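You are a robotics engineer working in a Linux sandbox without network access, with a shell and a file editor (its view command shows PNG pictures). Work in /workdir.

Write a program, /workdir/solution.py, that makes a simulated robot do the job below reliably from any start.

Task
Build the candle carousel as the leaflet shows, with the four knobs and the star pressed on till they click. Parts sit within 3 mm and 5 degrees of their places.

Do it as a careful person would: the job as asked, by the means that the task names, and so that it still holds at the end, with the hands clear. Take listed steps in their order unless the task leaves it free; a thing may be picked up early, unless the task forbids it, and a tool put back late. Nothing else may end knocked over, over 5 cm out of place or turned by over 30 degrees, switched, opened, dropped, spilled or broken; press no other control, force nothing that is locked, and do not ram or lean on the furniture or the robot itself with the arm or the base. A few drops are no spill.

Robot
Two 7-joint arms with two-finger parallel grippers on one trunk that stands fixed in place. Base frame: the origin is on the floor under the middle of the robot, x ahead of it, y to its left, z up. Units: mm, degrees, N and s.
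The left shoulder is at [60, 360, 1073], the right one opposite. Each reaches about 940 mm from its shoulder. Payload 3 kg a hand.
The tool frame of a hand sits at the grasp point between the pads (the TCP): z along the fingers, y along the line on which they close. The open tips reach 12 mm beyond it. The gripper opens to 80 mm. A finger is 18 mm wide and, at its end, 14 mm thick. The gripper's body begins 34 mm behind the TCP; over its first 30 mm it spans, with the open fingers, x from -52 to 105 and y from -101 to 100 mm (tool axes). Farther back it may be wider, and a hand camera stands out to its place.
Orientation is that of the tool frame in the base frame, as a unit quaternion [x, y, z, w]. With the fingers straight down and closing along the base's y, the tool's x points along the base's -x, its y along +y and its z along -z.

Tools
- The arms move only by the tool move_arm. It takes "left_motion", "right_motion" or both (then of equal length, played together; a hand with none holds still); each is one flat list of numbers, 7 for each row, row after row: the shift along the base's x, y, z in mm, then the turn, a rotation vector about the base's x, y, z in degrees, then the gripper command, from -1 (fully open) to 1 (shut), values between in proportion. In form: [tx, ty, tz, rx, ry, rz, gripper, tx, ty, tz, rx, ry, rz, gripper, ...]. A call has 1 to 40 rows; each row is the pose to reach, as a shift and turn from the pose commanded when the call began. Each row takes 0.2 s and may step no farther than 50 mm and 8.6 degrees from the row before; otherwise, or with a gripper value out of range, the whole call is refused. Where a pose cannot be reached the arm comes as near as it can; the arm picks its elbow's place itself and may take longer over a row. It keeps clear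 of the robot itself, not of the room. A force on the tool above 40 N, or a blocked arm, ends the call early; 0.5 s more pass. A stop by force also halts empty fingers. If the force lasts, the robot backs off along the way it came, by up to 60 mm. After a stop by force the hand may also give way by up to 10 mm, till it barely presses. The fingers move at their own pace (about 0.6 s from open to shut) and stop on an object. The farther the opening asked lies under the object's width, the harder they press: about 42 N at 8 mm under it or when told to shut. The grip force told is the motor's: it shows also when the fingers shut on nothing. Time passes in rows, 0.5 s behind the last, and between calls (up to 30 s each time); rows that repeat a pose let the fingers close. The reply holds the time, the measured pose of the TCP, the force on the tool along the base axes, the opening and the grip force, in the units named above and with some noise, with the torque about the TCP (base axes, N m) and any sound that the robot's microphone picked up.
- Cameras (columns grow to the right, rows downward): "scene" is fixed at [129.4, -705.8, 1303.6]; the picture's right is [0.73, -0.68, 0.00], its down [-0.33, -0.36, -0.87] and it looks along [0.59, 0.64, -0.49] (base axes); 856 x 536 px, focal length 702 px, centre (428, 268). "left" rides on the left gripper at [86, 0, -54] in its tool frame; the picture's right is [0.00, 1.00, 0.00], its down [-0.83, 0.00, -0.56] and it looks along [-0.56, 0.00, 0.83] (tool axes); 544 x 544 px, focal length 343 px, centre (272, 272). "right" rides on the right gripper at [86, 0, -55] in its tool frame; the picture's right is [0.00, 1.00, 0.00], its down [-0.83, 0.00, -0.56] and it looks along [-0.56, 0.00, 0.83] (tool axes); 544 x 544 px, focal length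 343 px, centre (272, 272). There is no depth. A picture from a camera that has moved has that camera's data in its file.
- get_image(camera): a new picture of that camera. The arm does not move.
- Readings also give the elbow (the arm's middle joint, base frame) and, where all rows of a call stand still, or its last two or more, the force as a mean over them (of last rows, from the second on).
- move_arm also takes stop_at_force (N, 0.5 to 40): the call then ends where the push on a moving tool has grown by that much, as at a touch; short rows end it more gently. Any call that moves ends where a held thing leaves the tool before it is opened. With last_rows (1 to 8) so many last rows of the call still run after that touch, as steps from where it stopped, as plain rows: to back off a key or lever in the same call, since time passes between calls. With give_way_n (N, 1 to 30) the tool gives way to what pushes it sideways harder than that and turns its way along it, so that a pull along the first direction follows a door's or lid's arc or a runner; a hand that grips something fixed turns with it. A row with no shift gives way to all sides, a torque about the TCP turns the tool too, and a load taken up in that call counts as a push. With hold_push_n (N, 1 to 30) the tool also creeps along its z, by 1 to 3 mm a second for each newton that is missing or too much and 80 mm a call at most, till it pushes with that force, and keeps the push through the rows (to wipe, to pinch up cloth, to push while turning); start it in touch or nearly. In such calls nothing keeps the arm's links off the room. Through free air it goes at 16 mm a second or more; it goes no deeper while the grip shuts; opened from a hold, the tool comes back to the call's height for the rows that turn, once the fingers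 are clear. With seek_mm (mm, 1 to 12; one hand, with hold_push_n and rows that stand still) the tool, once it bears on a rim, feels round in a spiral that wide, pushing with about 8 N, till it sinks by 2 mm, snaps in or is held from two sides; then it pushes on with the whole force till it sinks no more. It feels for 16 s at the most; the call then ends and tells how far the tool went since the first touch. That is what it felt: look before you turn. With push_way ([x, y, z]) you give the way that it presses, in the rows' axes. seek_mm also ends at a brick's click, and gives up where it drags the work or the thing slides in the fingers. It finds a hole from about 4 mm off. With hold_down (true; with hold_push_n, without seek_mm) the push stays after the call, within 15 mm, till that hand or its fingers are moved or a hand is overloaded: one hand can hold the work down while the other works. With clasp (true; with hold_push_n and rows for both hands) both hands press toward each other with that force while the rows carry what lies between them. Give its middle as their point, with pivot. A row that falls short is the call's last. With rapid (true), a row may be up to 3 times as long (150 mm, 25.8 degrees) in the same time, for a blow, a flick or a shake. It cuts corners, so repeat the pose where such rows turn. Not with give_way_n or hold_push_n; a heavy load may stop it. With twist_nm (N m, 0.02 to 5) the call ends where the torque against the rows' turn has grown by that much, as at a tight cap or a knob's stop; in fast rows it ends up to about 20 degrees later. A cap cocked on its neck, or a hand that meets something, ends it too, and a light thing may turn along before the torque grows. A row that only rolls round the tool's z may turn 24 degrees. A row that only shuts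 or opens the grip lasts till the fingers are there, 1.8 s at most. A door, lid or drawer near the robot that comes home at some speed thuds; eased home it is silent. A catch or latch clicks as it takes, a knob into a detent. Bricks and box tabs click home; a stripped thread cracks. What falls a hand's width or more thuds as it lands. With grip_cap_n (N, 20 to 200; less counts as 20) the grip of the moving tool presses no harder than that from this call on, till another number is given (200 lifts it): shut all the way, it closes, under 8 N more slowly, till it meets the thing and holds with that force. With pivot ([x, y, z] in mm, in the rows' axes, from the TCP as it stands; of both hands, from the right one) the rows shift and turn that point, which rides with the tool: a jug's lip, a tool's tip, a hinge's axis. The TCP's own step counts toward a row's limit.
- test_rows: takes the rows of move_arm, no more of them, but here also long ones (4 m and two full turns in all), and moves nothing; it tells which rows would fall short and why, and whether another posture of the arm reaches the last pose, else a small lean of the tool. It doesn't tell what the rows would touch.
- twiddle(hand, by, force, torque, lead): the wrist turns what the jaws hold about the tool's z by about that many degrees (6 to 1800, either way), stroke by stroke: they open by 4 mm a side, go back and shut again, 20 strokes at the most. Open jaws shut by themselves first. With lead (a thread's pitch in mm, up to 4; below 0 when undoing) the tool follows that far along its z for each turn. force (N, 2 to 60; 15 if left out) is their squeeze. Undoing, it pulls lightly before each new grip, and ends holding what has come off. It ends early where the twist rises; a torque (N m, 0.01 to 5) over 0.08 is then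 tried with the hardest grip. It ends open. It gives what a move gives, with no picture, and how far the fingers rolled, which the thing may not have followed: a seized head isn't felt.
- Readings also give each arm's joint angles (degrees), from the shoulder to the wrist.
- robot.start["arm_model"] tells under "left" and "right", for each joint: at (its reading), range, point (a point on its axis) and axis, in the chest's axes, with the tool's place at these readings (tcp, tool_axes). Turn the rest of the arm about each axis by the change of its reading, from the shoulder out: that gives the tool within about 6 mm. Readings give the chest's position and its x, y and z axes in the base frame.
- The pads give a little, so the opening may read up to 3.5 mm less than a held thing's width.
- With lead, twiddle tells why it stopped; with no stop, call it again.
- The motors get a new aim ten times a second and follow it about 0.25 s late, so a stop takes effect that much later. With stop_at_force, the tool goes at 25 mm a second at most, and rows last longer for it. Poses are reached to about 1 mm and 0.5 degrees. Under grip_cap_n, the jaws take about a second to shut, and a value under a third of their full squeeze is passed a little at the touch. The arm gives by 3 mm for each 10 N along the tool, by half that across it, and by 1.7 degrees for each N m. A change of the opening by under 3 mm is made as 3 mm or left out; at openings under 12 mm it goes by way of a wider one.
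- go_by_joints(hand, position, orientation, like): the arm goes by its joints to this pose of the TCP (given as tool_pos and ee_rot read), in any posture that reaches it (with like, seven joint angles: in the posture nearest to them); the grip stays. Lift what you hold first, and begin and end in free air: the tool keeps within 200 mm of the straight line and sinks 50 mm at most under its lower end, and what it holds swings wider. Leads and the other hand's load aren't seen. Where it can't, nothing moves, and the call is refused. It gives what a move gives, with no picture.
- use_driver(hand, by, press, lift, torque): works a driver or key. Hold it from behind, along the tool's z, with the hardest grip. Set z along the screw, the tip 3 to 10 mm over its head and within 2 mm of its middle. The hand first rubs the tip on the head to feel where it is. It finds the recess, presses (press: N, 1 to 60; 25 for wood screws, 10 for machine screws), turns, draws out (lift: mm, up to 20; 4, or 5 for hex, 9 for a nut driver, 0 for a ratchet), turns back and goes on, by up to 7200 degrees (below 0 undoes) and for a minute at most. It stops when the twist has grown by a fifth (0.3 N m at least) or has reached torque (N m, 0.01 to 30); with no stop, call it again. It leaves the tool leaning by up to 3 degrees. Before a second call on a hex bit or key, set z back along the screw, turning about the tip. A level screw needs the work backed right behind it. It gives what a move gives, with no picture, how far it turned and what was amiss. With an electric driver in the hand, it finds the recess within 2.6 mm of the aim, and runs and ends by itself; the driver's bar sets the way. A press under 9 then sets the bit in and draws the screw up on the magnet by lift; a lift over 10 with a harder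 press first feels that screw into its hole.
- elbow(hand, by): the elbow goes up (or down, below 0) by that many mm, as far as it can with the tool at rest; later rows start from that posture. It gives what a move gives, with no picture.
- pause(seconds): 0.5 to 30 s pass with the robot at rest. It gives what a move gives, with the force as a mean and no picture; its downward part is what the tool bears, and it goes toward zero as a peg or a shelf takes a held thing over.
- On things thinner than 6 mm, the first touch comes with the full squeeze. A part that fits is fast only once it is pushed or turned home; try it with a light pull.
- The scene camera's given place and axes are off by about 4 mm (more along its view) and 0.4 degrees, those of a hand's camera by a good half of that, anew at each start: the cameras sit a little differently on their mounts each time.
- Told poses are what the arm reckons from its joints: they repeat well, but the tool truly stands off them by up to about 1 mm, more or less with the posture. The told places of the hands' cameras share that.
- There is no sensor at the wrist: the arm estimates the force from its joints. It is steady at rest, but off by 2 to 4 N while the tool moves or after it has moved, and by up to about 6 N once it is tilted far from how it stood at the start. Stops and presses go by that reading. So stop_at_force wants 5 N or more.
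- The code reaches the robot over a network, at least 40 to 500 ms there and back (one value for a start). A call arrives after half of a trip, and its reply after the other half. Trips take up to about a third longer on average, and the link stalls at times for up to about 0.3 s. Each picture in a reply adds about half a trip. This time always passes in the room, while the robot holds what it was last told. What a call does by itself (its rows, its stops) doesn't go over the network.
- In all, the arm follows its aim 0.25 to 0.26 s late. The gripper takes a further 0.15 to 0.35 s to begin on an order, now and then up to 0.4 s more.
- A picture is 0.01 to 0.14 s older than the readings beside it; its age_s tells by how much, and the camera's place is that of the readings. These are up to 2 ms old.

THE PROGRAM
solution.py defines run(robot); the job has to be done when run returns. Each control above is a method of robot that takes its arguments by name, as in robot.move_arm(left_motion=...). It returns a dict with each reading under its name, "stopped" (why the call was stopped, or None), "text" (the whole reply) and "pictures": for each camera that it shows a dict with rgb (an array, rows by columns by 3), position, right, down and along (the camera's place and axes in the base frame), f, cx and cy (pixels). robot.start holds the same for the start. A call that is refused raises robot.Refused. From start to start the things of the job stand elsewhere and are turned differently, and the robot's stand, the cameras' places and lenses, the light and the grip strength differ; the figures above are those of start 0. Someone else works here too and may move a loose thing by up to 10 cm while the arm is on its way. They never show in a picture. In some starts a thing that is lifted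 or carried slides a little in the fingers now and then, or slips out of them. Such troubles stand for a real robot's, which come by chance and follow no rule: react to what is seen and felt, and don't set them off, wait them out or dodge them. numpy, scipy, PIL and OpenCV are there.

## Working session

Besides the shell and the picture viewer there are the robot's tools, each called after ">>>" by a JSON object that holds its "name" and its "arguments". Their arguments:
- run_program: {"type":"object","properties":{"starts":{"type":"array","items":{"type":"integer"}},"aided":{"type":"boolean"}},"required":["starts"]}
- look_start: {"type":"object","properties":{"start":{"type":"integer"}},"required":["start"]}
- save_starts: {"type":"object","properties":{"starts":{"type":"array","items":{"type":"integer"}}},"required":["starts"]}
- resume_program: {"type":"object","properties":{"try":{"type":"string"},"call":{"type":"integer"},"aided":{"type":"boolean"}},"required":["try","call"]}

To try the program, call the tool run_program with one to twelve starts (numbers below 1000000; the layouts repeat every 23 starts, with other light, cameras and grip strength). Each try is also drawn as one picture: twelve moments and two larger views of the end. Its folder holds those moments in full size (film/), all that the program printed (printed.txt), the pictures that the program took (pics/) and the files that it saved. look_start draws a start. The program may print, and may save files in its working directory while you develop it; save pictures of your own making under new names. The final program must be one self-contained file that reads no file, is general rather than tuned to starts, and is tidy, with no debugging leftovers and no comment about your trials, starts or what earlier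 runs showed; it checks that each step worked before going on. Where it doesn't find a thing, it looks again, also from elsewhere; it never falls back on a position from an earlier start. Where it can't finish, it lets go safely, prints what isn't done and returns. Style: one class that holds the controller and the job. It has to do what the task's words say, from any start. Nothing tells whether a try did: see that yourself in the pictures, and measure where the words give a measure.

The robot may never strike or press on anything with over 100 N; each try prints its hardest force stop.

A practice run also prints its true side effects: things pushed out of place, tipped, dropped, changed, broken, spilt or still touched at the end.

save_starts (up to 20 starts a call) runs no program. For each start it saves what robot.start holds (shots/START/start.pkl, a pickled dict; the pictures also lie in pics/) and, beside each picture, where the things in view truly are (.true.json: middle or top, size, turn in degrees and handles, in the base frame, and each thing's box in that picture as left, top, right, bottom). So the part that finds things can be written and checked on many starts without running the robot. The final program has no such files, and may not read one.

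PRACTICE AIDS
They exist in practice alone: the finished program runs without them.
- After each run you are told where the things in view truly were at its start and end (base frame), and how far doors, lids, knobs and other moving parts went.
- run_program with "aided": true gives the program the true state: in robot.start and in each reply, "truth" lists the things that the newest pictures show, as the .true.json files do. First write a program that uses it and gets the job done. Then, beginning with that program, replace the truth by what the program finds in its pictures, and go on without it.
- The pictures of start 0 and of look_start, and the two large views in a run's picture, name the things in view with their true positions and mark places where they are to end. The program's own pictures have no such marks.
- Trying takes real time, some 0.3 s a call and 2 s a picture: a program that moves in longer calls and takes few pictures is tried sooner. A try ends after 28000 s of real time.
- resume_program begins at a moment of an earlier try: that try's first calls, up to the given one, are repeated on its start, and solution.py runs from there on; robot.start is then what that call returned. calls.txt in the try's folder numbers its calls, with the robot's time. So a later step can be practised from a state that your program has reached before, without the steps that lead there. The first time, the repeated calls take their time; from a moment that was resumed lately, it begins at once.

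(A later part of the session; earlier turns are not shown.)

```bash
cd /workdir && cat src/f_room.py
```

```text
# ---------------------------------------------------------------- the table as a map of heights

MAP_LOW, MAP_STEP, MAP_SIZE = np.array([400.0, -780.0]), 1.5, np.array([500, 1100])


def cells(points):
    """Row and column in the map."""
    index = np.clip(np.round((points[..., :2] - MAP_LOW) / MAP_STEP).astype(np.int32), 0, MAP_SIZE - 1)
    return index[..., 1], index[..., 0]


def disc(radius):
    return cv2.getStructuringElement(cv2.MORPH_ELLIPSE, (2 * int(radius / MAP_STEP) + 1,) * 2)


def depth_in(mask):
    return np.minimum(cv2.distanceTransform(mask.astype(np.uint8), cv2.DIST_L2, 5), 200) * MAP_STEP


def place_of(rows, columns):
    return MAP_LOW + MAP_STEP * np.stack([columns, rows], -1)


def level(where, yaw=0.0):
    """A pose stood flat on the table, and turned by yaw."""
    return standing((*where[:2, 3], TABLE), heading(where[:3, 0]) + yaw)


def read_table(views, before):
    """The heights of mats, risers and leaflet, where mats and table lie bare, and the area of the table.
    The leaflet is read only once, before parts that are put up in front of it can hide it."""
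    def layer(colour, height, least=0.5):
        return (colour_volume(views, (), colour, (*MAP_LOW, height), (*MAP_SIZE, 1), MAP_STEP)[0] > least).astype(np.uint8)

    def large(mask, area=15000):
        outlines = cv2.findContours(mask, cv2.RETR_EXTERNAL, cv2.CHAIN_APPROX_SIMPLE)[0]
        return [outline for outline in outlines if cv2.contourArea(outline) * MAP_STEP ** 2 > area]

    blue = cv2.morphologyEx(layer("blue", TABLE + MAT), cv2.MORPH_OPEN, disc(4))
    wood = cv2.morphologyEx(layer("table", TABLE, 0.4), cv2.MORPH_OPEN, disc(6))
    mats, table = np.zeros_like(blue), np.zeros_like(blue)
    for outline in large(cv2.morphologyEx(blue, cv2.MORPH_CLOSE, disc(16))):
        cv2.fillConvexPoly(mats, np.round(cv2.boxPoints(cv2.minAreaRect(outline))).astype(np.int32), 1)
    for outline in large(cv2.morphologyEx(wood | mats, cv2.MORPH_CLOSE, disc(8))):
        cv2.fillConvexPoly(table, cv2.convexHull(outline), 1)
    risers = cv2.morphologyEx(layer("table", TABLE + 2 * MAT) * (depth_in(mats) > 6), cv2.MORPH_OPEN, disc(3))
    risers = cv2.drawContours(np.zeros_like(mats), large(risers, 480), -1, 1, cv2.FILLED)
    floor = TABLE + MAT * (mats + cv2.dilate(risers, disc(2)))

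    white = cv2.morphologyEx(layer("white", TABLE + 2), cv2.MORPH_OPEN, disc(4))
    white[:, :cells(np.array([860.0, 0.0]))[1]] = 0
    behind = np.cumsum(np.maximum.accumulate(cv2.dilate(white, np.ones((21, 3), np.uint8)), axis=1), axis=1)
    leaflet = TABLE + np.minimum(2.2 * MAP_STEP * behind, 210)
    leaflet = leaflet if before.leaflet is None else before.leaflet
    return Record(floor=np.maximum(floor, leaflet).astype(np.float32), leaflet=leaflet, table=table > 0,
                  bare=np.where(mats, blue, wood * (depth_in(1 - mats) > 4)) > 0)


def height_map(floor, placed):
    """The floor with (shape, pose) pairs on it. What overhangs counts as solid down to the floor."""
    top = floor.copy()
    for shape, where in placed:
        points = apply(where, np.vstack([shape.skin, shape.point]))
        np.maximum.at(top, cells(points), points[:, 2].astype(np.float32))
    return cv2.morphologyEx(top, cv2.MORPH_CLOSE, np.ones((7, 7), np.uint8))


def free_spots(bare, top, radius, near, most):
    """Places on bare mat or table with room for a part, spread out, the nearest first."""
    rows, columns = np.nonzero(depth_in(bare) > radius + 12)
    places, spots = np.column_stack([place_of(rows, columns), top[rows, columns]]), []
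    while len(places) and len(spots) < most:
        spots.append(places[np.linalg.norm(places[:, :2] - near, axis=1).argmin()])
        places = places[np.linalg.norm(places - spots[-1], axis=1) > 45]
    return spots


# ---------------------------------------------------------------- room and reach for the hand

def frustum(near, far, step):
    """Points on a block between two rectangles (x from, x to, y from, y to, z), without its far face."""
    near, far, points = np.array(near, float), np.array(far, float), []
    for share in np.linspace(0, 1, int(abs(far[4] - near[4]) / step) + 2):
        x0, x1, y0, y1, z = near + share * (far - near)
        xs, ys = (np.linspace(a, b, int((b - a) / step) + 2) for a, b in ((x0, x1), (y0, y1)))
        points += [(x, y, z) for x in xs for y in ys if not share or x in (xs[0], xs[-1]) or y in (ys[0], ys[-1])]
    return np.array(points)


@lru_cache(None)
def hand_points(opening):
    """Points on the fingers, the gripper's body, its camera and the wrist, in the tool frame."""
    finger = np.vstack([frustum((-10, 10, 0, 14, 12), (-10, 10, 0, 15, -7), 4),
                        frustum((-10, 10, 7, 15, -7), (-11, 11, 7, 27, -33), 5)]) + (0, opening / 2, 0)
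    wrist = [(*radius * toward(a)[:2], z) for z, radius in zip(range(-100, -260, -14), [46] * 4 + [60] * 8)
             for a in range(0, 360, 12)]
    return np.vstack([finger, finger * (1, -1, 1), wrist,
                      frustum((-22, 22, -101, 101, -33), (-33, 33, -103, 103, -100), 7),
                      frustum((-53, -22, -16, 16, -45), (-53, -22, -16, 16, -90), 6),
                      frustum((70, 90, -22, 22, -43), (70, 106, -22, 22, -58), 6),
                      frustum((26, 106, -22, 22, -58), (26, 100, -22, 22, -90), 7)]).astype(np.float32)


def spread(tools, points):
    """The points at each of many poses."""
    tools = np.asarray(tools, np.float32)
    return points.astype(np.float32) @ tools[:, :3, :3].transpose(0, 2, 1) + tools[:, None, :3, 3]


def room_over(top):
    """A height map with, for levels 3 mm apart, the sideways gap (in quarter mm) to whatever stands higher."""
    return Record(top=top, gaps=np.array([cv2.convertScaleAbs(depth_in(top <= TABLE + 1 + 3 * k), alpha=4) for k in range(75)]))


def side_room(room, tools, points):
    """For each tool pose, the gap between the points and whatever stands higher than they do."""
    world = spread(tools, points)
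    rows, columns = cells(world)
    above = (world[..., 2] - room.top[rows, columns]).min(1) > 0.6
    levels = np.clip(np.ceil((world[..., 2] - TABLE - 1) / 3).astype(np.int32), 0, len(room.gaps) - 1)
    return above * (room.gaps[levels, rows, columns].min(1) / 4 - 1)


def hand_turn(azimuth, tilt):
    """The fingers point along the azimuth, tilted from straight down; above 0 the camera is underneath."""
    return pose(turn=(0, 0, azimuth)) @ pose(turn=(0, -tilt, 0)) @ DOWN


def wrist_of(shoulder, tools):
    """For tool poses: how far the wrist is from the shoulder, and how far the hand is twisted outward."""
    x, z, place = tools[..., :3, 0], tools[..., :3, 2], tools[..., :3, 3] - shoulder
    flange = place - 207 * z
    stretch = np.linalg.norm(flange - 88 * unit(flange - (flange * z).sum(-1, keepdims=True) * z), axis=-1)
    level = x + x[..., 2:] / (1.001 - z[..., 2:]) * (z - UP)
    twist = np.degrees(np.arctan2(-level[..., 1], -level[..., 0]) - np.arctan2(flange[..., 1], flange[..., 0]))
    return stretch, wrap(-np.sign(shoulder[1]) * twist - 45) + 45


def strain(shoulder, tools):
    """How awkward tool poses are for an arm: 0 at ease, infinite out of its reach."""
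    stretch, twist = wrist_of(shoulder, tools)
    outward = (tools[..., :2, 2] * unit(tools[..., :2, 3] - shoulder[:2])).sum(-1)
    cost = (np.maximum(stretch - 675, 0) / 20) ** 2 + (np.maximum(abs(twist - 20) - 30, 0) / 110) ** 2
    cost += 4 * (1 + tools[..., 2, 2])
    return np.where((stretch < 712) & (abs(twist - 45) < 150) & (outward < 0.68) & (tools[..., 2, 2] < -0.15), cost, np.inf)


def effort(shoulders, room, tools, opening):
    """For each arm and tool pose, how awkward and how tight it is."""
    cost = np.array([strain(shoulder, tools) for shoulder in shoulders])
    gap = np.where(np.isfinite(cost).any(0), np.inf, 0)
    for points in (hand_points(opening)[::9], hand_points(opening)):
        live = gap > 1.5
        if live.any():
            gap[live] = side_room(room, tools[live], points)
    return cost + np.where(gap > 1.5, (np.maximum(11 - gap, 0) / 5) ** 2, np.inf)


def between(a, b, step, turn_step=7.5):
    """Poses on the straight way from a to b, without a."""
    turn = turn_of(b[:3, :3] @ a[:3, :3].T)
    count = int(max(length(b[:3, 3] - a[:3, 3]) / step, length(turn) / turn_step)) + 1
    return [pose(a[:3, 3] + share * (b[:3, 3] - a[:3, 3]), pose(turn=share * turn)[:3, :3] @ a[:3, :3])
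            for share in np.arange(1, count + 1) / count]


def swept(shoulder, a, b):
    """Poses from a to b that twist the hand the way round that the wrist allows."""
    leans = [swing(-UP, end[:3, 2]) for end in (a, b)]
    first, last = (heading(-(pose(turn=-lean) @ end)[:3, 0]) for lean, end in zip(leans, (a, b)))
    twist = -np.sign(shoulder[1]) * (wrist_of(shoulder, b)[1] - wrist_of(shoulder, a)[1])
    twist += wrap(last - first - twist)
    count = int(max(length(b[:3, 3] - a[:3, 3]) / 30, (abs(twist) + length(leans[1] - leans[0])) / 7.5)) + 1
    return [pose(a[:3, 3] + share * (b[:3, 3] - a[:3, 3]), leans[0] + share * (leans[1] - leans[0]))
            @ hand_turn(first + share * twist, 0) for share in np.linspace(0, 1, count + 1)]


def lifts(top, tools, points, margin=14.0):
    """How far each tool pose has to rise for the points to pass over everything."""
    world = spread(tools, points)
    return np.maximum((cv2.dilate(top, disc(margin + 4))[cells(world)] - world[..., 2]).max(1) + margin, 0)


def route(shoulder, top, a, b, points):
    """A way from a that first rises, then sinks, and passes over everything. It ends over b if b is not in the clear."""
    tools = np.array(swept(shoulder, a, b))
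    need = lifts(top, tools, points) + tools[:, 2, 3]
    end = pose((*b[:2, 3], need[-1]), b[:3, :3])
    need = ndimage.maximum_filter1d(need, 3)
    tools[:, 2, 3] = np.minimum(np.maximum.accumulate(need), np.maximum.accumulate(need[::-1])[::-1])
    stops = [a, tools[0], *tools, tools[-1], end]
    return [tool for here, there in zip(stops, stops[1:]) for tool in between(here, there, 36, 7.6)]


def outlooks(shoulders, top, point):
    """An arm, and two poses from which its camera sees a point well from different sides."""
    tools = np.array([pose(point) @ hand_turn(azimuth, tilt) @ pose((0, 0, -65))
                      for azimuth, tilt in product(range(0, 360, 15), (-20, 0, 12, 24, 36))])
    rise = lifts(top, tools, hand_points(80))
    tools[:, 2, 3] += rise
    eyes = (tools @ CAMERA)[:, :3, 3] - point
    sight = point + unit(eyes)[:, None] * np.arange(30, 150, 4.0)[:, None]
    blocked = (cv2.dilate(top, disc(7))[cells(sight)] > sight[..., 2]).any(1)
    cost = np.array([strain(shoulder, tools) for shoulder in shoulders]) + rise / 25 + 5 * blocked
    pairs = cost[:, :, None] + cost[:, None] + np.where(unit(eyes) @ unit(eyes).T < 0.8, 0, 20)
    arm, first, second = np.unravel_index(pairs.argmin(), pairs.shape)
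    return arm, tools[[first, second]]


# ---------------------------------------------------------------- choosing grasps

TILTS = (-45, -32, -20, -10, 0, 10, 18, 25, 30, 34)


@lru_cache(None)
def turns_about(count):
    return np.array([standing((0, 0, 0), 360 * k / count) for k in range(count)])


def grasp_styles(kind, where):
    """The ways to hold a part as it rests: the tool in the part's frame, and the turns of the part that suit it too."""
    this, tipped = PARTS[kind], angle(where[:3, 2], UP)
    upright = tipped < 45 or not this.lying
    hold = this.upright if upright else this.lying
    rolled = heading(where[2]) - 90 if this.period else 0
    frame = pose(hold.at) if upright else standing(hold.at, rolled) @ pose(turn=(-tipped, 0, 0))
    styles = []
    for azimuth, tilt, dip in product(hold.azimuths, TILTS, hold.dips):
        turn = hand_turn(azimuth, tilt)
        grasp = frame @ shifted(turn, (12 * abs(turn[2, 2]) + 10 * abs(turn[2, 0]) - dip) * UP)
        for gap in (8.0, 4.5):
            opening = int(hold.width + 2 * gap)
            if distance(this.shape, apply(grasp, hand_points(opening))).min() > 0.7:
                styles.append(Record(grasp=grasp, width=hold.width, opening=opening, turns=turns_about(hold.turns),
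                                     lying=not upright, cost=(gap < 8) + 0.3 * (hold.dips[0] - dip)))
    return styles


def best_moves(kind, starts, goals, shoulders, room):
    """For each of some starts that rest alike, the cheapest move to one of the goals, each a (pose, price, note)."""
    best = [Record(cost=np.inf) for _ in starts]
    if not (starts and goals):
        return best
    ends, prices = np.array([goal[0] for goal in goals]), np.array([goal[1] for goal in goals])
    for style in grasp_styles(kind, starts[0]):
        turned = np.array(starts)[:, None] @ style.turns
        picks = effort(shoulders, room, turned.reshape(-1, 4, 4) @ style.grasp, style.opening).reshape(-1, *turned.shape[:2])
        if not np.isfinite(picks).any():
            continue
        puts = effort(shoulders, room, ends @ style.grasp, style.opening) + prices
        for arm, i in np.ndindex(picks.shape[:2]):
            cost = style.cost + picks[arm, i].min() + puts[arm].min()
            if cost < best[i].cost:
                goal, _, seat = goals[puts[arm].argmin()]
                best[i] = Record(cost=cost, arm=arm, style=style, start=turned[i, picks[arm, i].argmin()], goal=goal, seat=seat)
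    return best


def set_downs(kind, rests, onward, leans, turns):
    """Goals for setting a part down on its way, priced by the onward move. It may be let go leaning a little."""
    shape = PARTS[kind].shape
    return [(shifted(rest @ turn @ resting(shape, lean), drop * UP), move.cost + 4 + lean / 10 + drop / 2, None)
            for rest, move in zip(rests, onward) if move.cost < np.inf
            for turn, lean, drop in product(turns_about(turns), leans, (0, 3.5, 7) if kind == "knob" else (0, 3.5))]


def parking(kind, spots):
    """Goals for setting a part aside, upright if it can be."""
    this, free = PARTS[kind], [Record(cost=0)] * len(spots)
    return (set_downs(kind, [standing(spot) for spot in spots], free, {0, this.topples}, 24)
            + set_downs(kind, [standing(spot) for spot in spots[::2]], free, {this.tilts[len(this.tilts) // 2]}, 12))


def plan(kind, start, goals, spots, shoulders, room):
    """The next move for a part: to one of the goals, or else to a spot from which it gets there more easily."""
    def best(ends):
        return best_moves(kind, [start], ends, shoulders, room)[0]

    this, move = PARTS[kind], best(goals)
    if move.cost > 7 and this.topples is not None:
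        rests = [standing(spot) for spot in spots]
        stands = set_downs(kind, rests, best_moves(kind, rests, goals, shoulders, room), {0, this.topples / 2, this.topples}, 24)
        move, goals = min(move, best(stands), key=lambda option: option.cost), goals + stands[::5]
    if move.cost == np.inf and this.lying:
        rests = [standing(spot, yaw) @ resting(this.shape, this.tilts[len(this.tilts) // 2]) for spot in spots[::3] for yaw in range(0, 360, 30)]
        move = best(set_downs(kind, rests, best_moves(kind, rests, goals, shoulders, room), {0}, 1))
    return move
```

```bash
cd /workdir && sed -n 1,300p src/g_job.py
```

```text
# ---------------------------------------------------------------- the controller and the job

SEARCH_ORDER = ("turntable", "fan", "brace", "spindle", "pillar", "candle", "tree", "star", "knob")
SURVEYS = ([(570, 460, 0), (720, 460, -15), (720, 260, 0), (570, 260, 0), (570, 60, 10), (720, 60, 0)],
           [(540, 520, -35), (660, 560, -60), (700, 340, -50), (560, 180, 40), (690, 150, 50), (600, -20, 30)])
SEEN, SURE = 0.28, 0.45
REST_JOINTS = [0, -25, 0, 147, 0, 58, 0]


def among(thing, things):
    return any(thing is other for other in things)


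class Carousel:
    """Finds the parts and puts them together with both arms."""

    def __init__(self, robot):
        self.robot, self.reading = robot, robot.start
        self.hands = [self.make_hand("left", 1), self.make_hand("right", -1)]
        self.shoulders = [hand.shoulder for hand in self.hands]
        self.things, self.holders, self.doubted = [], [], []
        self.ground = Record(floor=np.full(MAP_SIZE[::-1], TABLE, np.float32), leaflet=None)
        self.base_in_reach, self.unchecked, self.snapped = False, [], False

    def make_hand(self, name, side):
        start = self.robot.start
        hand = Record(name=name, side=side, opening=80.0, held=None, mount=None, balance=None,
                      rest=pose((450, 450 * side, 1050)) @ DOWN,
                      shoulder=np.add(start["chest position"], start["arm_model"][name]["point"][0]))
        hand.camera_offset = start["pictures"][name]["position"] - (self.tool(hand) @ CAMERA)[:3, 3]
        return hand

    # ------------------------------------------------------------ what stands where

    def all_of(self, kind):
        return [thing for thing in self.things if thing.kind == kind]

    def base(self):
        if not self.all_of("base"):
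            raise RuntimeError("the base cannot be found")
        return self.all_of("base")[0]

    def seated(self, kind):
        return [thing for thing in self.all_of(kind) if thing.seat is not None]

    def placed(self, *without):
        return [(PARTS[thing.kind].shape, thing.pose) for thing in self.things if not among(thing, without)]

    def heights(self, *without):
        return height_map(self.ground.floor, self.placed(*without) + self.holders)

    def seat_pose(self, kind, seat):
        return (self.seated("turntable")[0] if kind == "tree" else self.base()).pose @ PARTS[kind].seats[seat]

    def free_seats(self, kind):
        taken = [thing.seat for thing in self.seated(kind)]
        return [seat for seat in range(len(PARTS[kind].seats)) if seat not in taken]

    def carry_along(self, things, change):
        for thing in things:
            thing.pose = change @ thing.pose

    def assembly(self):
        return [thing for thing in self.things if thing.seat is not None]

    def forget(self, thing):
        self.things = [other for other in self.things if other is not thing]

    def doubt(self, thing, why):
        """Gives up a step because of a part, which then has to be found anew."""
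        self.doubted.append(thing)
        raise RuntimeError(f"the {thing.kind} {why}")

    # ------------------------------------------------------------ moving

    def tool(self, hand):
        return pose(self.reading[hand.name + "_tool_pos"], Rotation.from_quat(self.reading[hand.name + "_ee_rot"]).as_matrix())

    def width(self, hand):
        return self.reading[hand.name + "_grip_width"]

    def off(self, hand, goal):
        return length(self.tool(hand)[:3, 3] - goal[:3, 3])

    def listen(self, reply):
        self.snapped |= any(sound in reply.get("heard", "") for sound in ("snap", "click"))

    def follow(self, hand, tools, **guard):
        """Plays tool poses as rows. Tells whether it got through them without being stopped."""
        while tools:
            start, rows = self.tool(hand), []
            tools = between(start, tools[0], 45, 7.5) + tools[1:]
            for tool in tools[:40]:
                turn = turn_of(tool[:3, :3] @ start[:3, :3].T)
                if length(turn) > 100:
                    break
                rows += [*(tool[:3, 3] - start[:3, 3]), *turn, 1 - hand.opening / 40]
            self.reading = self.robot.move_arm(**{hand.name + "_motion": [float(value) for value in rows]}, **guard)
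            self.listen(self.reading)
            if hand.held and self.width(hand) < 0.8:
                kind, hand.held = hand.held.kind, None
                raise RuntimeError(f"the {kind} slipped out of the hand")
            if self.reading["stopped"]:
                return False
            tools = tools[len(rows) // 7:]
        return True

    def slide(self, hand, goal, step=20.0, **guard):
        return self.follow(hand, between(self.tool(hand), goal, step, step / 3) + [goal], **guard)

    def feel_to(self, hand, goal, slow_from=12.0, force=7.0):
        """Goes to a pose, slowly at the end, and stops at a touch. Tells whether it touched nothing."""
        way = between(self.tool(hand), goal, 1.25, 1.0)
        quick = max(len(way) - int(slow_from / 1.25), 0)
        return self.follow(hand, way[3:quick:4] + way[quick:] + [goal], stop_at_force=force)

    def rise(self, hand, height, step=12.0):
        self.slide(hand, shifted(self.tool(hand), height * UP), step)

    def set_opening(self, hand, opening):
        hand.opening = opening
        self.follow(hand, [self.tool(hand)] * 3)

    def bulk(self, hand):
        """Points on the hand and on what it holds, in the tool frame, with room for that to slide down."""
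        points = hand_points(int(max(hand.opening, self.width(hand))))
        if not hand.held:
            return points
        skin = apply(hand.held.pose, PARTS[hand.held.kind].shape.skin)
        return np.vstack([points, skin, skin + (0, 0, 16)])

    def elbow_swing(self, hand):
        return abs(self.reading[hand.name + "_joint angles"][2])

    def transit(self, hand, goal):
        """Goes over everything to where the way down to a pose begins. Tells whether the arm got there."""
        way = route(hand.shoulder, self.heights(), self.tool(hand), goal, self.bulk(hand))
        if not self.follow(hand, way + way[-1:]):
            raise RuntimeError(f"the {hand.name} arm was stopped on its way")
        return self.off(hand, way[-1]) < 4 and length(turn_of(inverse(way[-1]) @ self.tool(hand))) < 3

    def park(self, hand):
        """Takes a hand out of the way, in a plain posture: over many moves an arm wanders to where its joints run out."""
        there = self.off(hand, hand.rest) < 20 or self.transit(hand, hand.rest)
        if not there or self.elbow_swing(hand) > 20:
            self.reading = self.robot.go_by_joints(hand=hand.name, position=hand.rest[:3, 3].tolist(),
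                                                   orientation=[0, 1, 0, 0], like=REST_JOINTS)

    def travel(self, hand, goal):
        """A transit for which the other hand first makes room. If it falls short, it is made anew from rest."""
        self.park(self.hands[1] if hand is self.hands[0] else self.hands[0])
        if not self.transit(hand, goal):
            self.park(hand)
            if not self.transit(hand, goal):
                raise RuntimeError(f"the {hand.name} arm did not reach its pose")
        if self.elbow_swing(hand) > 40:
            self.reading = self.robot.elbow(hand=hand.name, by=300)

    # ------------------------------------------------------------ looking

    def picture(self, hand):
        reply = self.robot.get_image(camera=hand.name)
        self.listen(reply)
        return reply["pictures"][hand.name]

    def view_of(self, hand, picture):
        tool = shifted(told_pose(picture), -hand.camera_offset) @ inverse(CAMERA)
        view = make_view(picture, tool @ hand.mount, tool, self.width(hand))
        if hand.balance:
            add_colours(view, hand.balance)
        return view

    def look(self, hand):
        return self.view_of(hand, self.picture(hand))

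    def survey(self, stations):
        """Views of the whole table. The first ones also give each camera's mount and colour cast."""
        views = []
        for hand in self.hands:
            hand.opening, pictures = 80.0, []
            for x, y, azimuth in stations:
                self.travel(hand, pose((x, hand.side * y + 30, 990)) @ hand_turn(hand.side * azimuth, 0))
                pictures.append(self.picture(hand))
            if hand.mount is None:
                hand.mount = camera_mount(pictures)
                hand.balance = colour_balance([self.view_of(hand, picture) for picture in pictures])
            views += [self.view_of(hand, picture) for picture in pictures]
        return views

    def take_stock(self):
        """Checks the parts that are known and finds the others, with a second round of views if some are missing."""
        views, known = [], [thing for thing in self.things if thing.seat is None and not among(thing, self.doubted)]
        for stations in SURVEYS:
            views += self.survey(stations)
            self.ground, self.things = read_table(views, self.ground), self.assembly()
            self.find_base(views)
            self.things += known
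            self.things = [thing for thing in self.things if thing.seat is not None or self.still_there(thing, views)]
            for thing in self.unchecked:
                if thing.seat in self.free_seats(thing.kind):
                    thing.pose = self.seat_pose(thing.kind, thing.seat)
                    self.check_seat(thing)
            for kind in SEARCH_ORDER:
                self.add_found(kind, views)
            if all(len(self.all_of(kind)) >= len(PARTS[kind].seats) for kind in PARTS):
                break
        if not self.holders:
            self.holders = [(PARTS[thing.kind].holder, pose(thing.pose[:3, 3])) for thing in self.things
                            if PARTS[thing.kind].holder and thing.seat is None and thing.pose[2, 2] > 0.9]

    def still_there(self, thing, views):
        """Whether the views show a loose part where it was, or hide that place."""
        middle = apply(thing.pose, PARTS[thing.kind].shape.middle)
        result = measure(thing.kind, thing.pose, best_views(views, middle, 4), beside(self.placed(thing), middle))
        return result.share > 0.22 or result.seen < 60

    def find_base(self, views):
        """Finds the base, and with it whatever has been put on it."""
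        starts = [where for _, where in search("base", (0,), views, (), *SEARCH_BOX, 2)]
        last, load, results = self.base().pose if self.things else np.eye(4), self.placed()[1:], []
        for start in starts + [last] * bool(self.things):
            start = max(start @ turns_about(4), key=lambda turned: turned[:3, 0] @ last[:3, 0])
            others = [(shape, start @ inverse(last) @ where) for shape, where in load]
            results.append(measure("base", start, best_views(views, start[:3, 3], 4), others))
        best = max(results, key=lambda result: result.score, default=None)
        if best and best.share > 0.22:
            self.things = self.things or [Record(kind="base", pose=last, seat=0)]
            self.carry_along(self.things, best.pose @ inverse(last))

    def add_found(self, kind, views):
        """Parts that come in holders are looked for upright first."""
        this = PARTS[kind]
        for tilts in dict.fromkeys([(0,) if this.holder else this.tilts, this.tilts]):
            lacking = len(this.seats) - len(self.all_of(kind))
            if lacking > 0:
                found = find(kind, tilts, views, self.placed(), self.ground, lacking)
                found.sort(key=lambda result: sum(length((result.pose - thing.pose)[:3, 3]) < 20 for thing in self.doubted)
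                           - result.trust)
                self.things += [Record(kind=kind, pose=result.pose, seat=None) for result in found[:lacking]]

    def look_at(self, point):
        """Two close views of a point, by the hand that gets them best."""
        arm, tools = outlooks(self.shoulders, self.heights(), point)
        hand, views = self.hands[arm], []
        hand.opening = 80.0
        for tool in sorted(tools, key=lambda tool: self.off(hand, tool)):
            self.travel(hand, tool)
            views.append(self.look(hand))
        return views

    def inspect(self, thing):
        """Measures a loose part from close by. Where the views leave doubt, they are searched around its place."""
        kind, this = thing.kind, PARTS[thing.kind]
        for _ in range(3):
            middle = apply(thing.pose, this.shape.middle)
            views, others = self.look_at(middle), self.placed(thing)
            result = measure_closely(kind, thing.pose, views, others, self.ground.floor)
            if result.share < SURE and thing.seat is None:
                box = box_around(middle, 110 if result.share < SEEN else 35)
                found = [measure_closely(kind, option.pose, views, others, self.ground.floor)
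                         for option in find(kind, this.tilts, views, others, self.ground, 1, box)[:1] if option.trust > 0.9]
                result = max([result] + found, key=lambda option: option.share)
            if result.share < SEEN:
                break
            where = rested(this.shape, result.pose, self.ground.floor) if this.topples else result.pose
            self.carry_along(self.assembly() if kind == "base" else [thing], where @ inverse(thing.pose))
            if length(apply(where, this.shape.middle) - middle) < 30:
                return
        self.doubt(thing, "is not where it was")

    def measure_held(self, hand, view):
        """Corrects where the held part sits between the pads, where it may have slid or swung.
        Tells whether it was seen there."""
        held, this = hand.held, PARTS[hand.held.kind]
        across, results = view.tool[:3, 1], []
        for slid, swung in product((0, 5, 10, 15, 21), (0, -12, 12)):
            start = shifted(view.tool @ pose(turn=(0, swung, 0)) @ held.pose, -slid * UP)
            axes = np.column_stack([unit(np.cross(across, start[:3, 2])), across, start[:3, 2]])
            result = fit(this.shape, start, [view], (1.5, 0.3, 2.5, 0.5, 4, 3 if this.period else 0.01), (),
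                         (7, 4, 2, 1.0), apply(inverse(start), view.tool[:3, 3]), axes)
            results.append((result.score - (0.03 * result.seen if slid or swung else 0), result))
        result = max(results, key=lambda pair: pair[0])[1]
        if result.share > SEEN:
            held.pose = inverse(view.tool) @ result.pose
            view.blockers.append((this.shape, result.pose))
        return result.share > SEEN

    def follow_base(self, view):
        """Follows the base, and all that is on it, if a view shows it shifted a little."""
        base, shape, others = self.base(), PARTS["base"].shape, self.placed(self.base())
        rough = max((fit(shape, level(base.pose, yaw), [view], (5, 5, 0.02, 0.01, 0.01, 5), others, (reach, 5, 2.5))
                     for yaw, reach in ((0, 5), (0, 16), (-5, 12), (5, 12))), key=lambda option: option.score)
        result = fit(shape, rough.pose, [view], (3, 3, 3, 0.01, 0.01, 2), others, (6, 3, 1.8, 1.0))
        if result.share > SEEN:
            self.carry_along(self.assembly(), level(result.pose) @ inverse(base.pose))
        return result.share > SEEN or result.seen < 300

    def shift_of(self, group, frame, views):
```

```bash
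cd /workdir && sed -n 301,600p src/g_job.py
```

```text
        """How views show a group of seated parts to be shifted, and turned about the spindle."""
        spins = group[0].kind in ("turntable", "fan")
        shape = make_shape(*[moved(piece, inverse(frame) @ thing.pose)
                             for thing in group for piece in PARTS[thing.kind].shape.pieces])
        result = max((fit(shape, frame @ standing((0, 0, 0), yaw), views, (0.8, 0.8, 0.5, 0.5, 0.5, 6 if spins else 0.7),
                          self.placed(*group), pivot=(0, 0, 0)) for yaw in (range(-27, 28, 9) if spins else (0,))),
                     key=lambda option: option.score)
        return result.pose @ inverse(frame) if result.share > SEEN else np.eye(4)

    def follow_turntable(self, views):
        group = self.seated("turntable") + self.seated("tree")
        self.carry_along(group, self.shift_of(group, group[0].pose, views))

    def measure_seat(self, kind, seat, view):
        """The seat's pose as its host shows it."""
        if not self.follow_base(view):
            raise RuntimeError("the base is not where it was")
        hosts = self.seated(PARTS[kind].host)
        if kind == "tree":
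            self.follow_turntable([view])
        if hosts[0].kind in ("base", "turntable"):
            return self.seat_pose(kind, seat)
        frame = hosts[0].pose if len(hosts) == 1 else self.base().pose
        return self.shift_of(hosts, frame, [view]) @ self.seat_pose(kind, seat)

    def stands_at(self, thing, views):
        """How far above its seat the views show a part, or None if it is not there. Its turn is taken from them."""
        if thing.kind == "tree":
            self.follow_turntable(views)
        this, others = PARTS[thing.kind], self.placed(thing)
        starts = [(height, 0) for height in np.arange(0, min(this.entry, 21), 4)]
        starts += [(0, yaw) for yaw in range(12, this.period if this.yaws > 4 else 0, 12)]
        results = []
        for height, yaw in starts:
            result = fit(this.shape, thing.pose @ standing(height * UP, yaw), views,
                         (2, 2, 2, 1.5, 1.5, 8 if this.period else 0.01), others, (7, 4, 2, 1.0))
            results.append((result.score - (0.03 * result.seen if height else 0), result))
        result = max(results, key=lambda pair: pair[0])[1]
        error = inverse(thing.pose) @ result.pose
        if result.share < SEEN or length(error[:2, 3]) > 6 or angle(error[:3, 2], UP) > 7:
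            return None
        thing.pose = thing.pose @ standing((0, 0, 0), heading(error[:3, 0]))
        return error[2, 3]

    # ------------------------------------------------------------ taking and placing

    def pick(self, thing, move):
        """Takes a part, after a last look from right above it. For a lying part the fingers feel for the floor."""
        hand, shape = self.hands[move.arm], PARTS[thing.kind].shape
        hand.opening, grasp = move.style.opening, move.start @ move.style.grasp
        self.travel(hand, shifted(grasp, 20 * UP))
        centre = apply(inverse(thing.pose), grasp[:3, 3])
        result = fit(shape, thing.pose, [self.look(hand)], (1, 1, 0.1, 0.3, 0.3, 0.3), self.placed(thing), pivot=centre)
        shift = apply(result.pose, centre) - grasp[:3, 3]
        if result.seen > 80 and (result.share < SEEN * 0.7 or length(shift) > 6):
            self.doubt(thing, "has been moved")
        if result.share > SEEN:
            grasp = shifted(grasp, grasp[:3, 1] * (shift @ grasp[:3, 1]))
        self.feel_to(hand, shifted(grasp, -4 * move.style.lying * UP), force=6)
        if self.short_of(hand, grasp) > 3:
            self.doubt(thing, "cannot be got at")
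        self.set_opening(hand, 0.0)
        if not -2.6 < self.width(hand) - move.style.width < 2.5:
            self.doubt(thing, "did not come between the fingers")
        self.forget(thing)
        where = inverse(shifted(grasp, self.short_of(hand, grasp) * UP)) @ grasp @ inverse(move.style.grasp)
        hand.held = Record(kind=thing.kind, pose=where, move=move)
        return hand

    def let_go(self, hand):
        """Opens the fingers and tells where that leaves the part."""
        held, hand.held = hand.held, None
        where = self.tool(hand) @ held.pose
        self.set_opening(hand, held.move.style.opening)
        return where

    def set_down(self, hand, goal):
        kind = hand.held.kind
        self.travel(hand, shifted(goal @ inverse(hand.held.pose), 10 * UP))
        self.measure_held(hand, self.look(hand))
        self.feel_to(hand, shifted(goal @ inverse(hand.held.pose), -1.0 * UP), force=6.0)
        where = self.let_go(hand)
        if angle(where[:3, 2], UP) < 25:
            where = pose(where[:3, 3], swing(where[:3, 2], UP)) @ pose(turn=where[:3, :3])
        self.things.append(Record(kind=kind, pose=where, seat=None))
        self.rise(hand, 40)

    def tool_for(self, hand, seat_pose, like):
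        """The tool pose that puts the held part on a seat, turned about as in the pose like."""
        yaws = PARTS[hand.held.kind].yaws
        yaw = heading((inverse(seat_pose) @ like @ hand.held.pose)[:3, 0])
        return seat_pose @ standing((0, 0, 0), yaw if yaws > 4 else round(yaw / 90) * 90) @ inverse(hand.held.pose)

    def short_of(self, hand, tool):
        return self.tool(hand)[2, 3] - tool[2, 3]

    def push(self, hand, *forces):
        """Pushes straight down with each force in turn, unless the part has snapped in."""
        for force in forces:
            if not self.snapped:
                bearing = max(self.reading[hand.name + "_force"][2], 0)
                self.feel_to(hand, shifted(self.tool(hand), -(force + 10) * UP), slow_from=50, force=max(force - bearing, 5))

    def insert(self, hand, move):
        """Puts the held part on its seat, with a new look at both before each try."""
        kind, this = hand.held.kind, PARTS[hand.held.kind]
        tool, caught = move.goal @ inverse(hand.held.pose), 16 if kind == "brace" else this.entry - 4.5
        self.travel(hand, shifted(tool, (this.entry + 28) * UP))
        for attempt in range(4):
            self.feel_to(hand, shifted(tool, (this.entry + (16 if attempt else 28)) * UP), slow_from=0)
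            view = self.look(hand)
            if not self.measure_held(hand, view):
                raise RuntimeError(f"the {kind} has turned in the hand")
            tool = self.tool_for(hand, self.measure_seat(kind, move.seat, view), tool)
            if side_room(room_over(self.heights()), [tool], hand_points(move.style.opening))[0] < 0:
                raise RuntimeError(f"the {kind} has slid too far in the hand")
            self.feel_to(hand, shifted(tool, (this.entry + 7) * UP), slow_from=0)
            self.feel_to(hand, shifted(tool, -4 * UP), slow_from=min(this.entry + 12, 45))
            if self.short_of(hand, tool) > min(caught, 9.5) and not self.snapped:
                self.follow(hand, [self.tool(hand)] * 2, hold_push_n=12, push_way=[0, 0, -1], seek_mm=4)
            if self.short_of(hand, tool) < caught:
                return self.push(hand, *(() if this.clicks and move.style.lying else this.pushes))
            self.rise(hand, 18)
        raise RuntimeError(f"the {kind} does not go on")

    def seat_part(self, hand, move):
        """Brings the held part home and makes sure that it is."""
        thing = Record(kind=hand.held.kind, pose=move.goal, seat=move.seat, clicked=False)
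        self.unchecked.append(thing)
        self.snapped = False
        self.insert(hand, move)
        seat = self.seat_pose(thing.kind, thing.seat)
        thing.pose = seat @ standing((0, 0, 0), heading((inverse(seat) @ self.let_go(hand))[:3, 0]))
        self.rise(hand, 45)
        view, expected, thing.clicked = self.look(hand), self.base().pose, self.snapped
        self.follow_base(view)
        self.carry_along([thing], self.base().pose @ inverse(expected))
        if not self.check_seat(thing, [view]):
            raise RuntimeError(f"the {thing.kind} is not in its seat")

    def check_seat(self, thing, views=()):
        """Whether a part is in the seat that it was brought to. It gets a push where it is not quite home."""
        this = PARTS[thing.kind]
        self.things.append(thing)
        height = self.stands_at(thing, views) if views else None
        if height is None or height > 2.5:
            height = self.stands_at(thing, self.look_at(apply(thing.pose, this.shape.middle)))
        if height is None:
            self.forget(thing)
            return False
        self.unchecked = [other for other in self.unchecked if (other.kind, other.seat) != (thing.kind, thing.seat)]
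        if this.lying and (height > 2.5 or this.clicks and not thing.clicked):
            self.press_on_top(thing, height)
        return True

    def press_on_top(self, thing, height):
        """Presses a part into its seat with the tips of the shut fingers."""
        this = PARTS[thing.kind]
        top = apply(thing.pose, (this.shape.skin[:, 2].max() + max(height, 0)) * UP)
        tools = np.array([pose(top) @ hand_turn(azimuth, tilt) @ pose((0, 0, -12))
                          for azimuth, tilt in product(range(0, 360, 15), (0, 10, 20))])
        cost = effort(self.shoulders, room_over(self.heights(thing)), tools, 0)
        arm, best = np.unravel_index(cost.argmin(), cost.shape)
        if cost.min() < np.inf:
            hand = self.hands[arm]
            hand.opening, self.snapped = 0.0, False
            self.travel(hand, shifted(tools[best], 15 * UP))
            self.feel_to(hand, shifted(tools[best], -6 * UP), slow_from=20)
            self.push(hand, 20, 30)
            self.rise(hand, 25)
            thing.clicked = self.snapped

    # ------------------------------------------------------------ the job

    def spots_for(self, thing, top):
        """Free places to set a part down, outside the lane of the base."""
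        base, bare = self.base().pose[:3, 3], self.ground.bare & (top == self.ground.floor)
        bare[cells(base - (0, 125, 0))[0]:cells(base + (0, 125, 0))[0]] = False
        return free_spots(bare, top, PARTS[thing.kind].shape.radius * 0.6, (620, base[1]), 20)

    def plan_for(self, thing):
        top = self.heights(thing)
        return plan(thing.kind, thing.pose, self.seat_goals(thing.kind), self.spots_for(thing, top), self.shoulders,
                    room_over(top))

    def seat_goals(self, kind):
        """Goals in the free seats. Those behind the others, as seen from the arm, are cheaper."""
        shoulder = self.shoulders[0 if kind == "tree" else 1]
        away = {seat: length(self.seat_pose(kind, seat)[:2, 3] - shoulder[:2]) for seat in self.free_seats(kind)}
        return [(self.seat_pose(kind, seat) @ turn, (max(away.values()) - away[seat]) / 20, seat)
                for seat in away for turn in turns_about(PARTS[kind].yaws)]

    def carry_out(self, thing, move):
        if move.cost == np.inf:
            raise RuntimeError(f"there is no way to take the {thing.kind}")
        hand = self.pick(thing, move)
        self.rise(hand, 22, 5.0)
        if move.seat is None:
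            self.set_down(hand, move.goal)
        else:
            self.seat_part(hand, move)

    def advance(self, kind):
        """Brings one part of a kind into its seat, or a step nearer to it."""
        loose = [thing for thing in self.all_of(kind) if thing.seat is None]
        if not loose:
            raise RuntimeError(f"a {kind} cannot be found")
        if len(loose) > 1:
            loose.sort(key=lambda thing: self.plan_for(thing).cost)
        self.inspect(loose[0])
        self.carry_out(loose[0], self.plan_for(loose[0]))

    def working_place(self):
        """A place for the base near the table's front edge and clear of the mats."""
        place = self.base().pose[:3, 3]
        rows, columns = np.nonzero(depth_in(self.ground.table & (self.ground.floor == TABLE)) > 107)
        options = np.vstack([place_of(rows, columns), place[:2]])
        cost = abs(options[:, 0] - 640) + abs(options[:, 1] - place[1]) * 2
        return np.r_[options[cost.argmin()], place[2]]

    def clear_lane(self, goal):
        """Sets aside the parts that lie on the base or in its way."""
        lane = np.linspace(self.base().pose[:2, 3], goal[:2], 12)
        for thing in [thing for thing in self.things if PARTS[thing.kind].topples]:
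            points = apply(thing.pose, PARTS[thing.kind].shape.skin)
            if np.linalg.norm(points[:, None, :2] - lane, axis=2).min() < 107:
                self.inspect(thing)
                top = self.heights(thing)
                goals = parking(thing.kind, self.spots_for(thing, top))
                self.carry_out(thing, best_moves(thing.kind, [thing.pose], goals, self.shoulders, room_over(top))[0])

    def draw_base_near(self):
        """Slides the base toward the table's front edge, so that both arms reach all round it."""
        base, goal = self.base(), self.working_place()
        self.clear_lane(goal)
        if length(goal - base.pose[:3, 3]) > 15:
            self.inspect(base)
            goals = [(pose(goal, base.pose[:3, :3]) @ turn, 0, 0) for turn in turns_about(4)]
            move = best_moves("base", [base.pose], goals, self.shoulders, room_over(self.heights(base)))[0]
            if move.cost < np.inf:
                hand = self.pick(base, move)
                self.rise(hand, 1.5)
                self.feel_to(hand, shifted(self.tool(hand), (goal - base.pose[:3, 3]) * (1, 1, 0)), force=12)
                self.feel_to(hand, shifted(self.tool(hand), -2 * UP))
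                where = self.let_go(hand)
                base.pose = level(where)
                self.things.insert(0, base)
                self.rise(hand, 30)
        self.inspect(base)
        self.base_in_reach = True

    def free_hands(self):
        """Puts back what a hand still holds, and opens fingers that are shut."""
        for hand in self.hands:
            if hand.held:
                self.set_down(hand, hand.held.move.start)
            elif hand.opening == 0:
                self.set_opening(hand, min(self.width(hand) + 12, 80))
                self.rise(hand, 30)

    def unfinished(self):
        return [kind for kind in PARTS if self.free_seats(kind)]

    def next_step(self, in_doubt):
        if in_doubt:
            self.free_hands()
            self.take_stock()
        if not self.base_in_reach:
            self.draw_base_near()
        if self.unfinished():
            self.advance(self.unfinished()[0])

    def attempt(self, step, *arguments):
        """Runs a step and tells whether it got through."""
        try:
            step(*arguments)
        except (RuntimeError, ValueError, self.robot.Refused) as hitch:
            print("Hitch:", hitch)
            return False
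        return True

    def build(self):
        """Works through the leaflet. After a hitch it takes stock again; it gives up where many tries bring nothing."""
        tries, went_well = np.zeros(1 + sum(len(this.seats) for this in PARTS.values()), int), False
        while self.unfinished() and tries[len(self.assembly())] < 10:
            tries[len(self.assembly())] += 1
            went_well = self.attempt(self.next_step, not went_well)
        self.attempt(self.free_hands)
        for hand in self.hands:
            self.attempt(self.park, hand)
        undone = self.unfinished() + [f"{thing.kind} (no click heard)" for thing in self.assembly()
                                      if PARTS[thing.kind].clicks and not thing.clicked]
        print("Not done: " + ", ".join(undone) if undone else "The carousel is built.")


def run(robot):
    Carousel(robot).build()
```

```bash
cd /workdir && cat harness.py ana.py ed.py lg.sh sv.py arm.py
```

```text
"""dev wrapper: logs calls, fits and views of lib.Carousel"""
import os
os.environ['OMP_NUM_THREADS']='1'; os.environ['OPENBLAS_NUM_THREADS']='1'
import sys, gzip, json, pickle, time, traceback, shutil, importlib.util
import numpy as np, cv2
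cv2.setNumThreads(1)
MAXH=int(open('/workdir/maxh.txt').read())
def load():
    shutil.copy('/workdir/lib.py','lib_used.py')
    sp=importlib.util.spec_from_file_location('lib','lib_used.py'); m=importlib.util.module_from_spec(sp); sys.modules['lib']=m; sp.loader.exec_module(m); return m
def ps(L,p): return '(%.1f %.1f %.1f | t%.1f az%.0f yaw%.1f)'%(*p[:3,3],L.angle(p[:3,2],L.UP),L.heading(p[:3,2]),L.heading(p[:3,0]))
class Spy:
    def __init__(s,robot,log,L): s.r=robot; s.start=robot.start; s.Refused=robot.Refused; s.log=log; s.n=0; s.truth=None; s.L=L
    def __getattr__(s,name):
        f=getattr(s.r,name)
        def call(**kw):
            s.n+=1
            try: r=f(**kw)
            except s.r.Refused as e: s.log('  #%d REFUSED %s %s'%(s.n,name,e)); raise
            if name=='get_image': s.truth=r.get('truth'); return r
            pass
            h='left' if 'left_motion' in kw or kw.get('hand')=='left' else 'right'
            if h+'_tool_pos' not in r: s.log('  #%d %s %s'%(s.n,name,r['text'])); return r
            std=('tool_pos','ee_rot','_force','torque','width','angles','elbow',"z of",'position','axes','mean force')
            ex={k:v for k,v in r.items() if not k.endswith(std) and not k.startswith('stop') and k not in('text','time_s','truth','pictures')}
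            m=kw.get(h+'_motion',[0]*7); o={k:v for k,v in kw.items() if not k.endswith('_motion')}
            s.log('  #%d %.0fs %s n%d d(%.1f %.1f %.1f)%s -> %s F%s w%.1f j%s %s %s'%(s.n,r['time_s'],h[0],len(m)//7,*m[-7:-4],o or '',r[h+'_tool_pos'],r[h+'_force'],r[h+'_grip_width'],[round(a) for a in r[h+'_joint angles']],r['stopped'] or '',ex or ''))
            return r
        return call
def make(robot):
    L=load(); out=open('log.txt','w'); t0=time.time(); stack=[]
    def log(t): out.write(t+'\n'); out.flush()
    spy=Spy(robot,log,L); C=L.Carousel; dump=open('views.pkl','wb'); count=[0]; hitches=[0]; fits=[]
    def short(a):
        if isinstance(a,np.ndarray): return ps(L,a) if a.shape==(4,4) else str(np.round(a,1))
        if hasattr(a,'name'): return a.name
        if hasattr(a,'kind'): return a.kind+ps(L,a.pose)
        if hasattr(a,'style'): return 'move[%.1f arm%d seat%s open%d pick%s put%s]'%(a.cost,a.arm,a.seat,a.style.opening,ps(L,a.start@a.style.grasp),ps(L,a.goal@a.style.grasp))
        if hasattr(a,'cost'): return 'nomove'
        if isinstance(a,(str,int,float,bool,np.bool_)) or a is None: return str(a)
        return '.'
    def wrap(name):
        f=getattr(C,name)
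        def g(self,*a,**k):
            if name=='advance':
                os.makedirs('states',exist_ok=True); log('STATE call %d'%spy.n)
                with gzip.open('states/%d.pkl'%spy.n,'wb',1) as f_: pickle.dump(dict({k:v for k,v in vars(self).items() if k not in('robot','log','reading','holders','take_stock')},holders=[([k for k in L.PARTS if L.PARTS[k].holder is s][0],p) for s,p in self.holders],reading={k:v for k,v in self.reading.items() if k not in('pictures','truth')}),f_)
            log('%s> %s %s  [%.0f]'%(' '*len(stack),name,' '.join(map(short,a)),time.time()-t0)); stack.append(name)
            if name=='free_hands':
                hitches[0]+=1
                if hitches[0]>MAXH+1: raise KeyError('too many hitches')
            n0=len(fits)
            try: r=f(self,*a,**k)
            except Exception as e:
                log('!! %s: %r'%(name,e))
                if not isinstance(e,RuntimeError): log(traceback.format_exc())
                raise
            finally:
                stack.pop()
                if name=='follow_base' and fits: log(fits[-1][1])
                elif name in('measure_held','stands_at','follow_turntable','measure_seat') and fits: log(max(fits)[1])
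                elif name in('pick',) and fits:
                    log(fits[0][1])
                    if fits[1:]: log(max(fits[1:])[1])
                del fits[:]
            if name=='take_stock':
                for t in self.things: log('   stock %s seat %s'%(short(t),t.seat))
                pickle.dump(('stock',[(t.kind,t.pose,t.seat) for t in self.things],self.ground),dump)
            elif name=='inspect': log('   = '+short(a[0]))
            elif r is not None and not hasattr(r,'name') and short(r)!='.': log('%s< %s %s'%(' '*len(stack),name,short(r)))
            return r
        setattr(C,name,g)
    for n in ('take_stock','inspect','measure_held','follow_base','measure_seat','stands_at','check_seat','press_on_top','seat_part','push','free_hands','clear_lane','working_place','pick','set_down','insert','press','plan_for','advance','draw_base_near','recover','let_go','look_at','clear_way','tap_home','follow_turntable'):
        if hasattr(C,n): wrap(n)
    fit=L.fit
    def fit2(shape,start,views,*a,**k):
        r=fit(shape,start,views,*a,**k)
        if sys._getframe(1).f_code.co_name in('follow_base','measure_held','measure_seat','stands_at','pick','<genexpr>') and stack and stack[-1] in('measure_held','measure_seat','stands_at','pick','follow_base','follow_turntable'):
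            fits.append((r.score,'     fit %s %.2f/%.0f %s d%s'%(stack[-1],r.share,r.seen,ps(L,r.pose),np.round(r.pose[:3,3]-start[:3,3],1))))
        return r
    L.fit=fit2
    vo=C.view_of; seen=set()
    def view_of(self,hand,pic):
        v=vo(self,hand,pic)
        if hand.balance:
            pickle.dump(('view',dict(i=count[0],call=spy.n,hand=hand.name,png=cv2.imencode('.png',v.rgb)[1],pic={k:x for k,x in pic.items() if k!='rgb'},pose=v.pose,tool=v.tool,w=self.width(hand),balance=hand.balance,stack=list(stack),truth=spy.truth,
                things=[(t.kind,t.pose,t.seat) for t in self.things],held=hand.held and (hand.held.kind,hand.held.pose))),dump); dump.flush()
            if 'take_stock' not in stack:
                log('    view %d %s'%(count[0],ps(L,v.tool)))
            count[0]+=1
        return v
    C.view_of=view_of
    if robot.start.get('time_s',0)>1:
        run_,call=json.load(open('/workdir/resume.json')); c=C.__new__(C); vars(c).update(pickle.load(gzip.open('/workdir/runs/%s/states/%d.pkl'%(run_,call)))); c.robot=spy; spy.n=call
        c.holders=[(L.PARTS[k].holder,p) for k,p in c.holders]; ts=c.take_stock; first=[1]
        c.take_stock=lambda: first.pop() if first else ts(); c.unchecked=c.unchecked or []; c.snapped=False; c.resumed=True
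    else: c=C(spy)
    c.log=log
    return L,c
def run(robot):
    L,c=make(robot)
    try:
        if getattr(c,'resumed',0) and os.path.exists('/workdir/exp.py'):
            g={}; exec(open('/workdir/exp.py').read(),dict(vars(L),ps=lambda p:ps(L,p)),g); g['experiment'](c)
        else: c.build()
    except Exception: c.log(traceback.format_exc()); print(traceback.format_exc()[-90:])
def scout(robot):
    """survey, then close looks at the small parts"""
    L,c=make(robot); c.take_stock()
    for t in c.all_of('knob')+c.all_of('star')+[t for t in c.all_of('tree') if t.pose[2,2]<0.7]:
        try: c.inspect(t)
        except RuntimeError as e: pass
full=run
def run(robot):
    s=int(os.getcwd().split('start')[-1].split('/')[0]) if 'start' in os.getcwd() else 0
    try: (scout if 2300<=s<2323 else full)(robot)
    except Exception: print(traceback.format_exc()[-600:])
import os
os.environ['OMP_NUM_THREADS']='1'; os.environ['OPENBLAS_NUM_THREADS']='1'
from dv import *
import lib, time, sys, glob
from harness import ps as _ps
def ps(p): return _ps(lib,p)
NAMES={'carousel base':'base','steel spindle':'spindle','white turntable':'turntable','fir tree':'tree','turned pillar':'pillar','red cross brace':'brace','little red candle':'candle','fan wheel':'fan','pillar knob':'knob'}
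def records(run):
    f=open(f'/workdir/runs/{run}/views.pkl','rb'); out=[]
    while True:
        try: out.append(pickle.load(f))
        except Exception: return out
def mk(d):
    p=dict(d['pic'],rgb=cv2.imdecode(d['png'],1)); v=make_view(p,d['pose'],d['tool'],d['w']); add_colours(v,d['balance']); v.d=d; return v
def load(run):
    R=records(run); return Record(raw=[r[1] for r in R if r[0]=='view'],stocks=[r[1:] for r in R if r[0]=='stock'])
def offline(things,ground):
    c=Carousel.__new__(Carousel); c.shoulders=[np.array([60,360,1073.]),np.array([60,-360,1073.])]
    c.things=[Record(kind=k,pose=p.copy(),seat=s) for k,p,s in things]; c.ground=ground; c.doubted=[]
    c.holders=[(PARTS[t.kind].holder,pose(t.pose[:3,3])) for t in c.things if PARTS[t.kind].holder and t.seat is None]
    return c
def showmap(top,extra=None):
    im=cv2.applyColorMap((np.clip((top-735)/200,0,1)**.5*255).astype(np.uint8),cv2.COLORMAP_TURBO)
    if extra is not None: im[~extra]//=2
    return im[120:1000,50:480].transpose(1,0,2)[::-1,::-1,::-1].copy()
def overlay(d,size=544):
    v=mk(d); items=[(PARTS[k].shape,p) for k,p,s in d['things']]
    if d['held']: items.append((PARTS[d['held'][0]].shape,d['tool']@d['held'][1]))
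    im=v.rgb.copy()
    for i,(sh,w) in enumerate(items):
        e=visible_edges(sh,w,v,items[:i]+items[i+1:],most=300)
        for q in project(v,apply(w,sh.point[e.index])): im[int(round(q[1])),int(round(q[0]))]=(0,255,255)
    return im
def sub(f,a,b):
    f='/workdir/src/'+f; t=open(f).read(); assert t.count(a)==1,(f,t.count(a),a); open(f,'w').write(t.replace(a,b))
def block(f,first,nxt,new):
    """replace from text `first` up to (not including) text `nxt` (None: end of file)"""
    f='/workdir/src/'+f; t=open(f).read(); assert t.count(first)==1,(t.count(first),first); i=t.index(first); j=t.index(nxt,i+1) if nxt else len(t); open(f,'w').write(t[:i]+new+t[j:])
#!/bin/bash
# lg.sh RUN FROM TO [width]
sed -n "$2,$3p" /workdir/runs/$1/log.txt | sed "s/ j\[[^]]*\]//; s/{'stop_at_force': \([0-9.]*\)}/ G\1/; s/stopped in row \([0-9]*\) ([a-z]* hand): the force on the tool changed by as much as was asked[^{]*/TOUCH@\1 /; s/stopped in row [0-9]* ([a-z]* hand): //; s/ doubt\[.*//; s/ move\[.*\]  \[/ [/" | sed "s,'stops so far': '[^']*',,"  | grep -v "^ *> \(plan_for\|look_at\|let_go\|measure_held\|measure_seat\)" | cut -c1-${4:-190}
"""sv.py RUN i j k ... : montage of views with the model overlaid"""
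from ana import *
D=load(sys.argv[1]); raw='-r' in sys.argv
ims=[(mk(D.raw[int(i)]).rgb if raw else overlay(D.raw[int(i)])) for i in sys.argv[2:] if i!='-r']
mont(ims,'v/m.png',3 if len(ims)!=4 else 2,scale=0.8 if len(ims)>2 else 1)
from ana import *
def fk(model,chest,q):
    T=np.eye(4); pts=[];axs=[]
    for p,a,at,x in zip(model['point'],model['axis'],model['at'],q):
        p=np.add(p,chest); a=unit(np.array(a,float)); pts.append(apply(T,p)); axs.append(T[:3,:3]@a)
        T=T@pose(p)@pose(turn=a*(x-at))@pose(-p)
    return np.array(pts),np.array(axs),apply(T,np.add(model['tcp'],chest))
if __name__=='__main__':
    M,chest,out=pickle.load(open('runs/016_start0/arm.pkl','rb')); ims=[]
    for h,q,T,pic in out:
        P,A,tcp=fk(M[h],chest,q); print(h,np.round(q),(tcp-T[:3,3]).round(1),'W in tool',apply(inverse(T),P[5]).round(),'a6',A[5].round(2))
        v=Record(into=inverse(told_pose(pic)),f=pic['f'],centre=np.array([pic['cx'],pic['cy']])); im=pic['rgb'].copy()
        def ball(p,r,col):
            px=project(v,p); cv2.circle(im,(int(px[0]),int(px[1])),int(r*v.f/apply(v.into,p)[2]),col,1)
        ball(P[5]+70*A[5],55,(255,0,0)); ball(P[5]-70*A[5],55,(0,0,255)); ball(P[5],3,(0,255,0)); ball(P[6],3,(0,255,0))
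        ims.append(im[:420,150:750])
    mont(ims,'v/m.png',2,scale=1)
```

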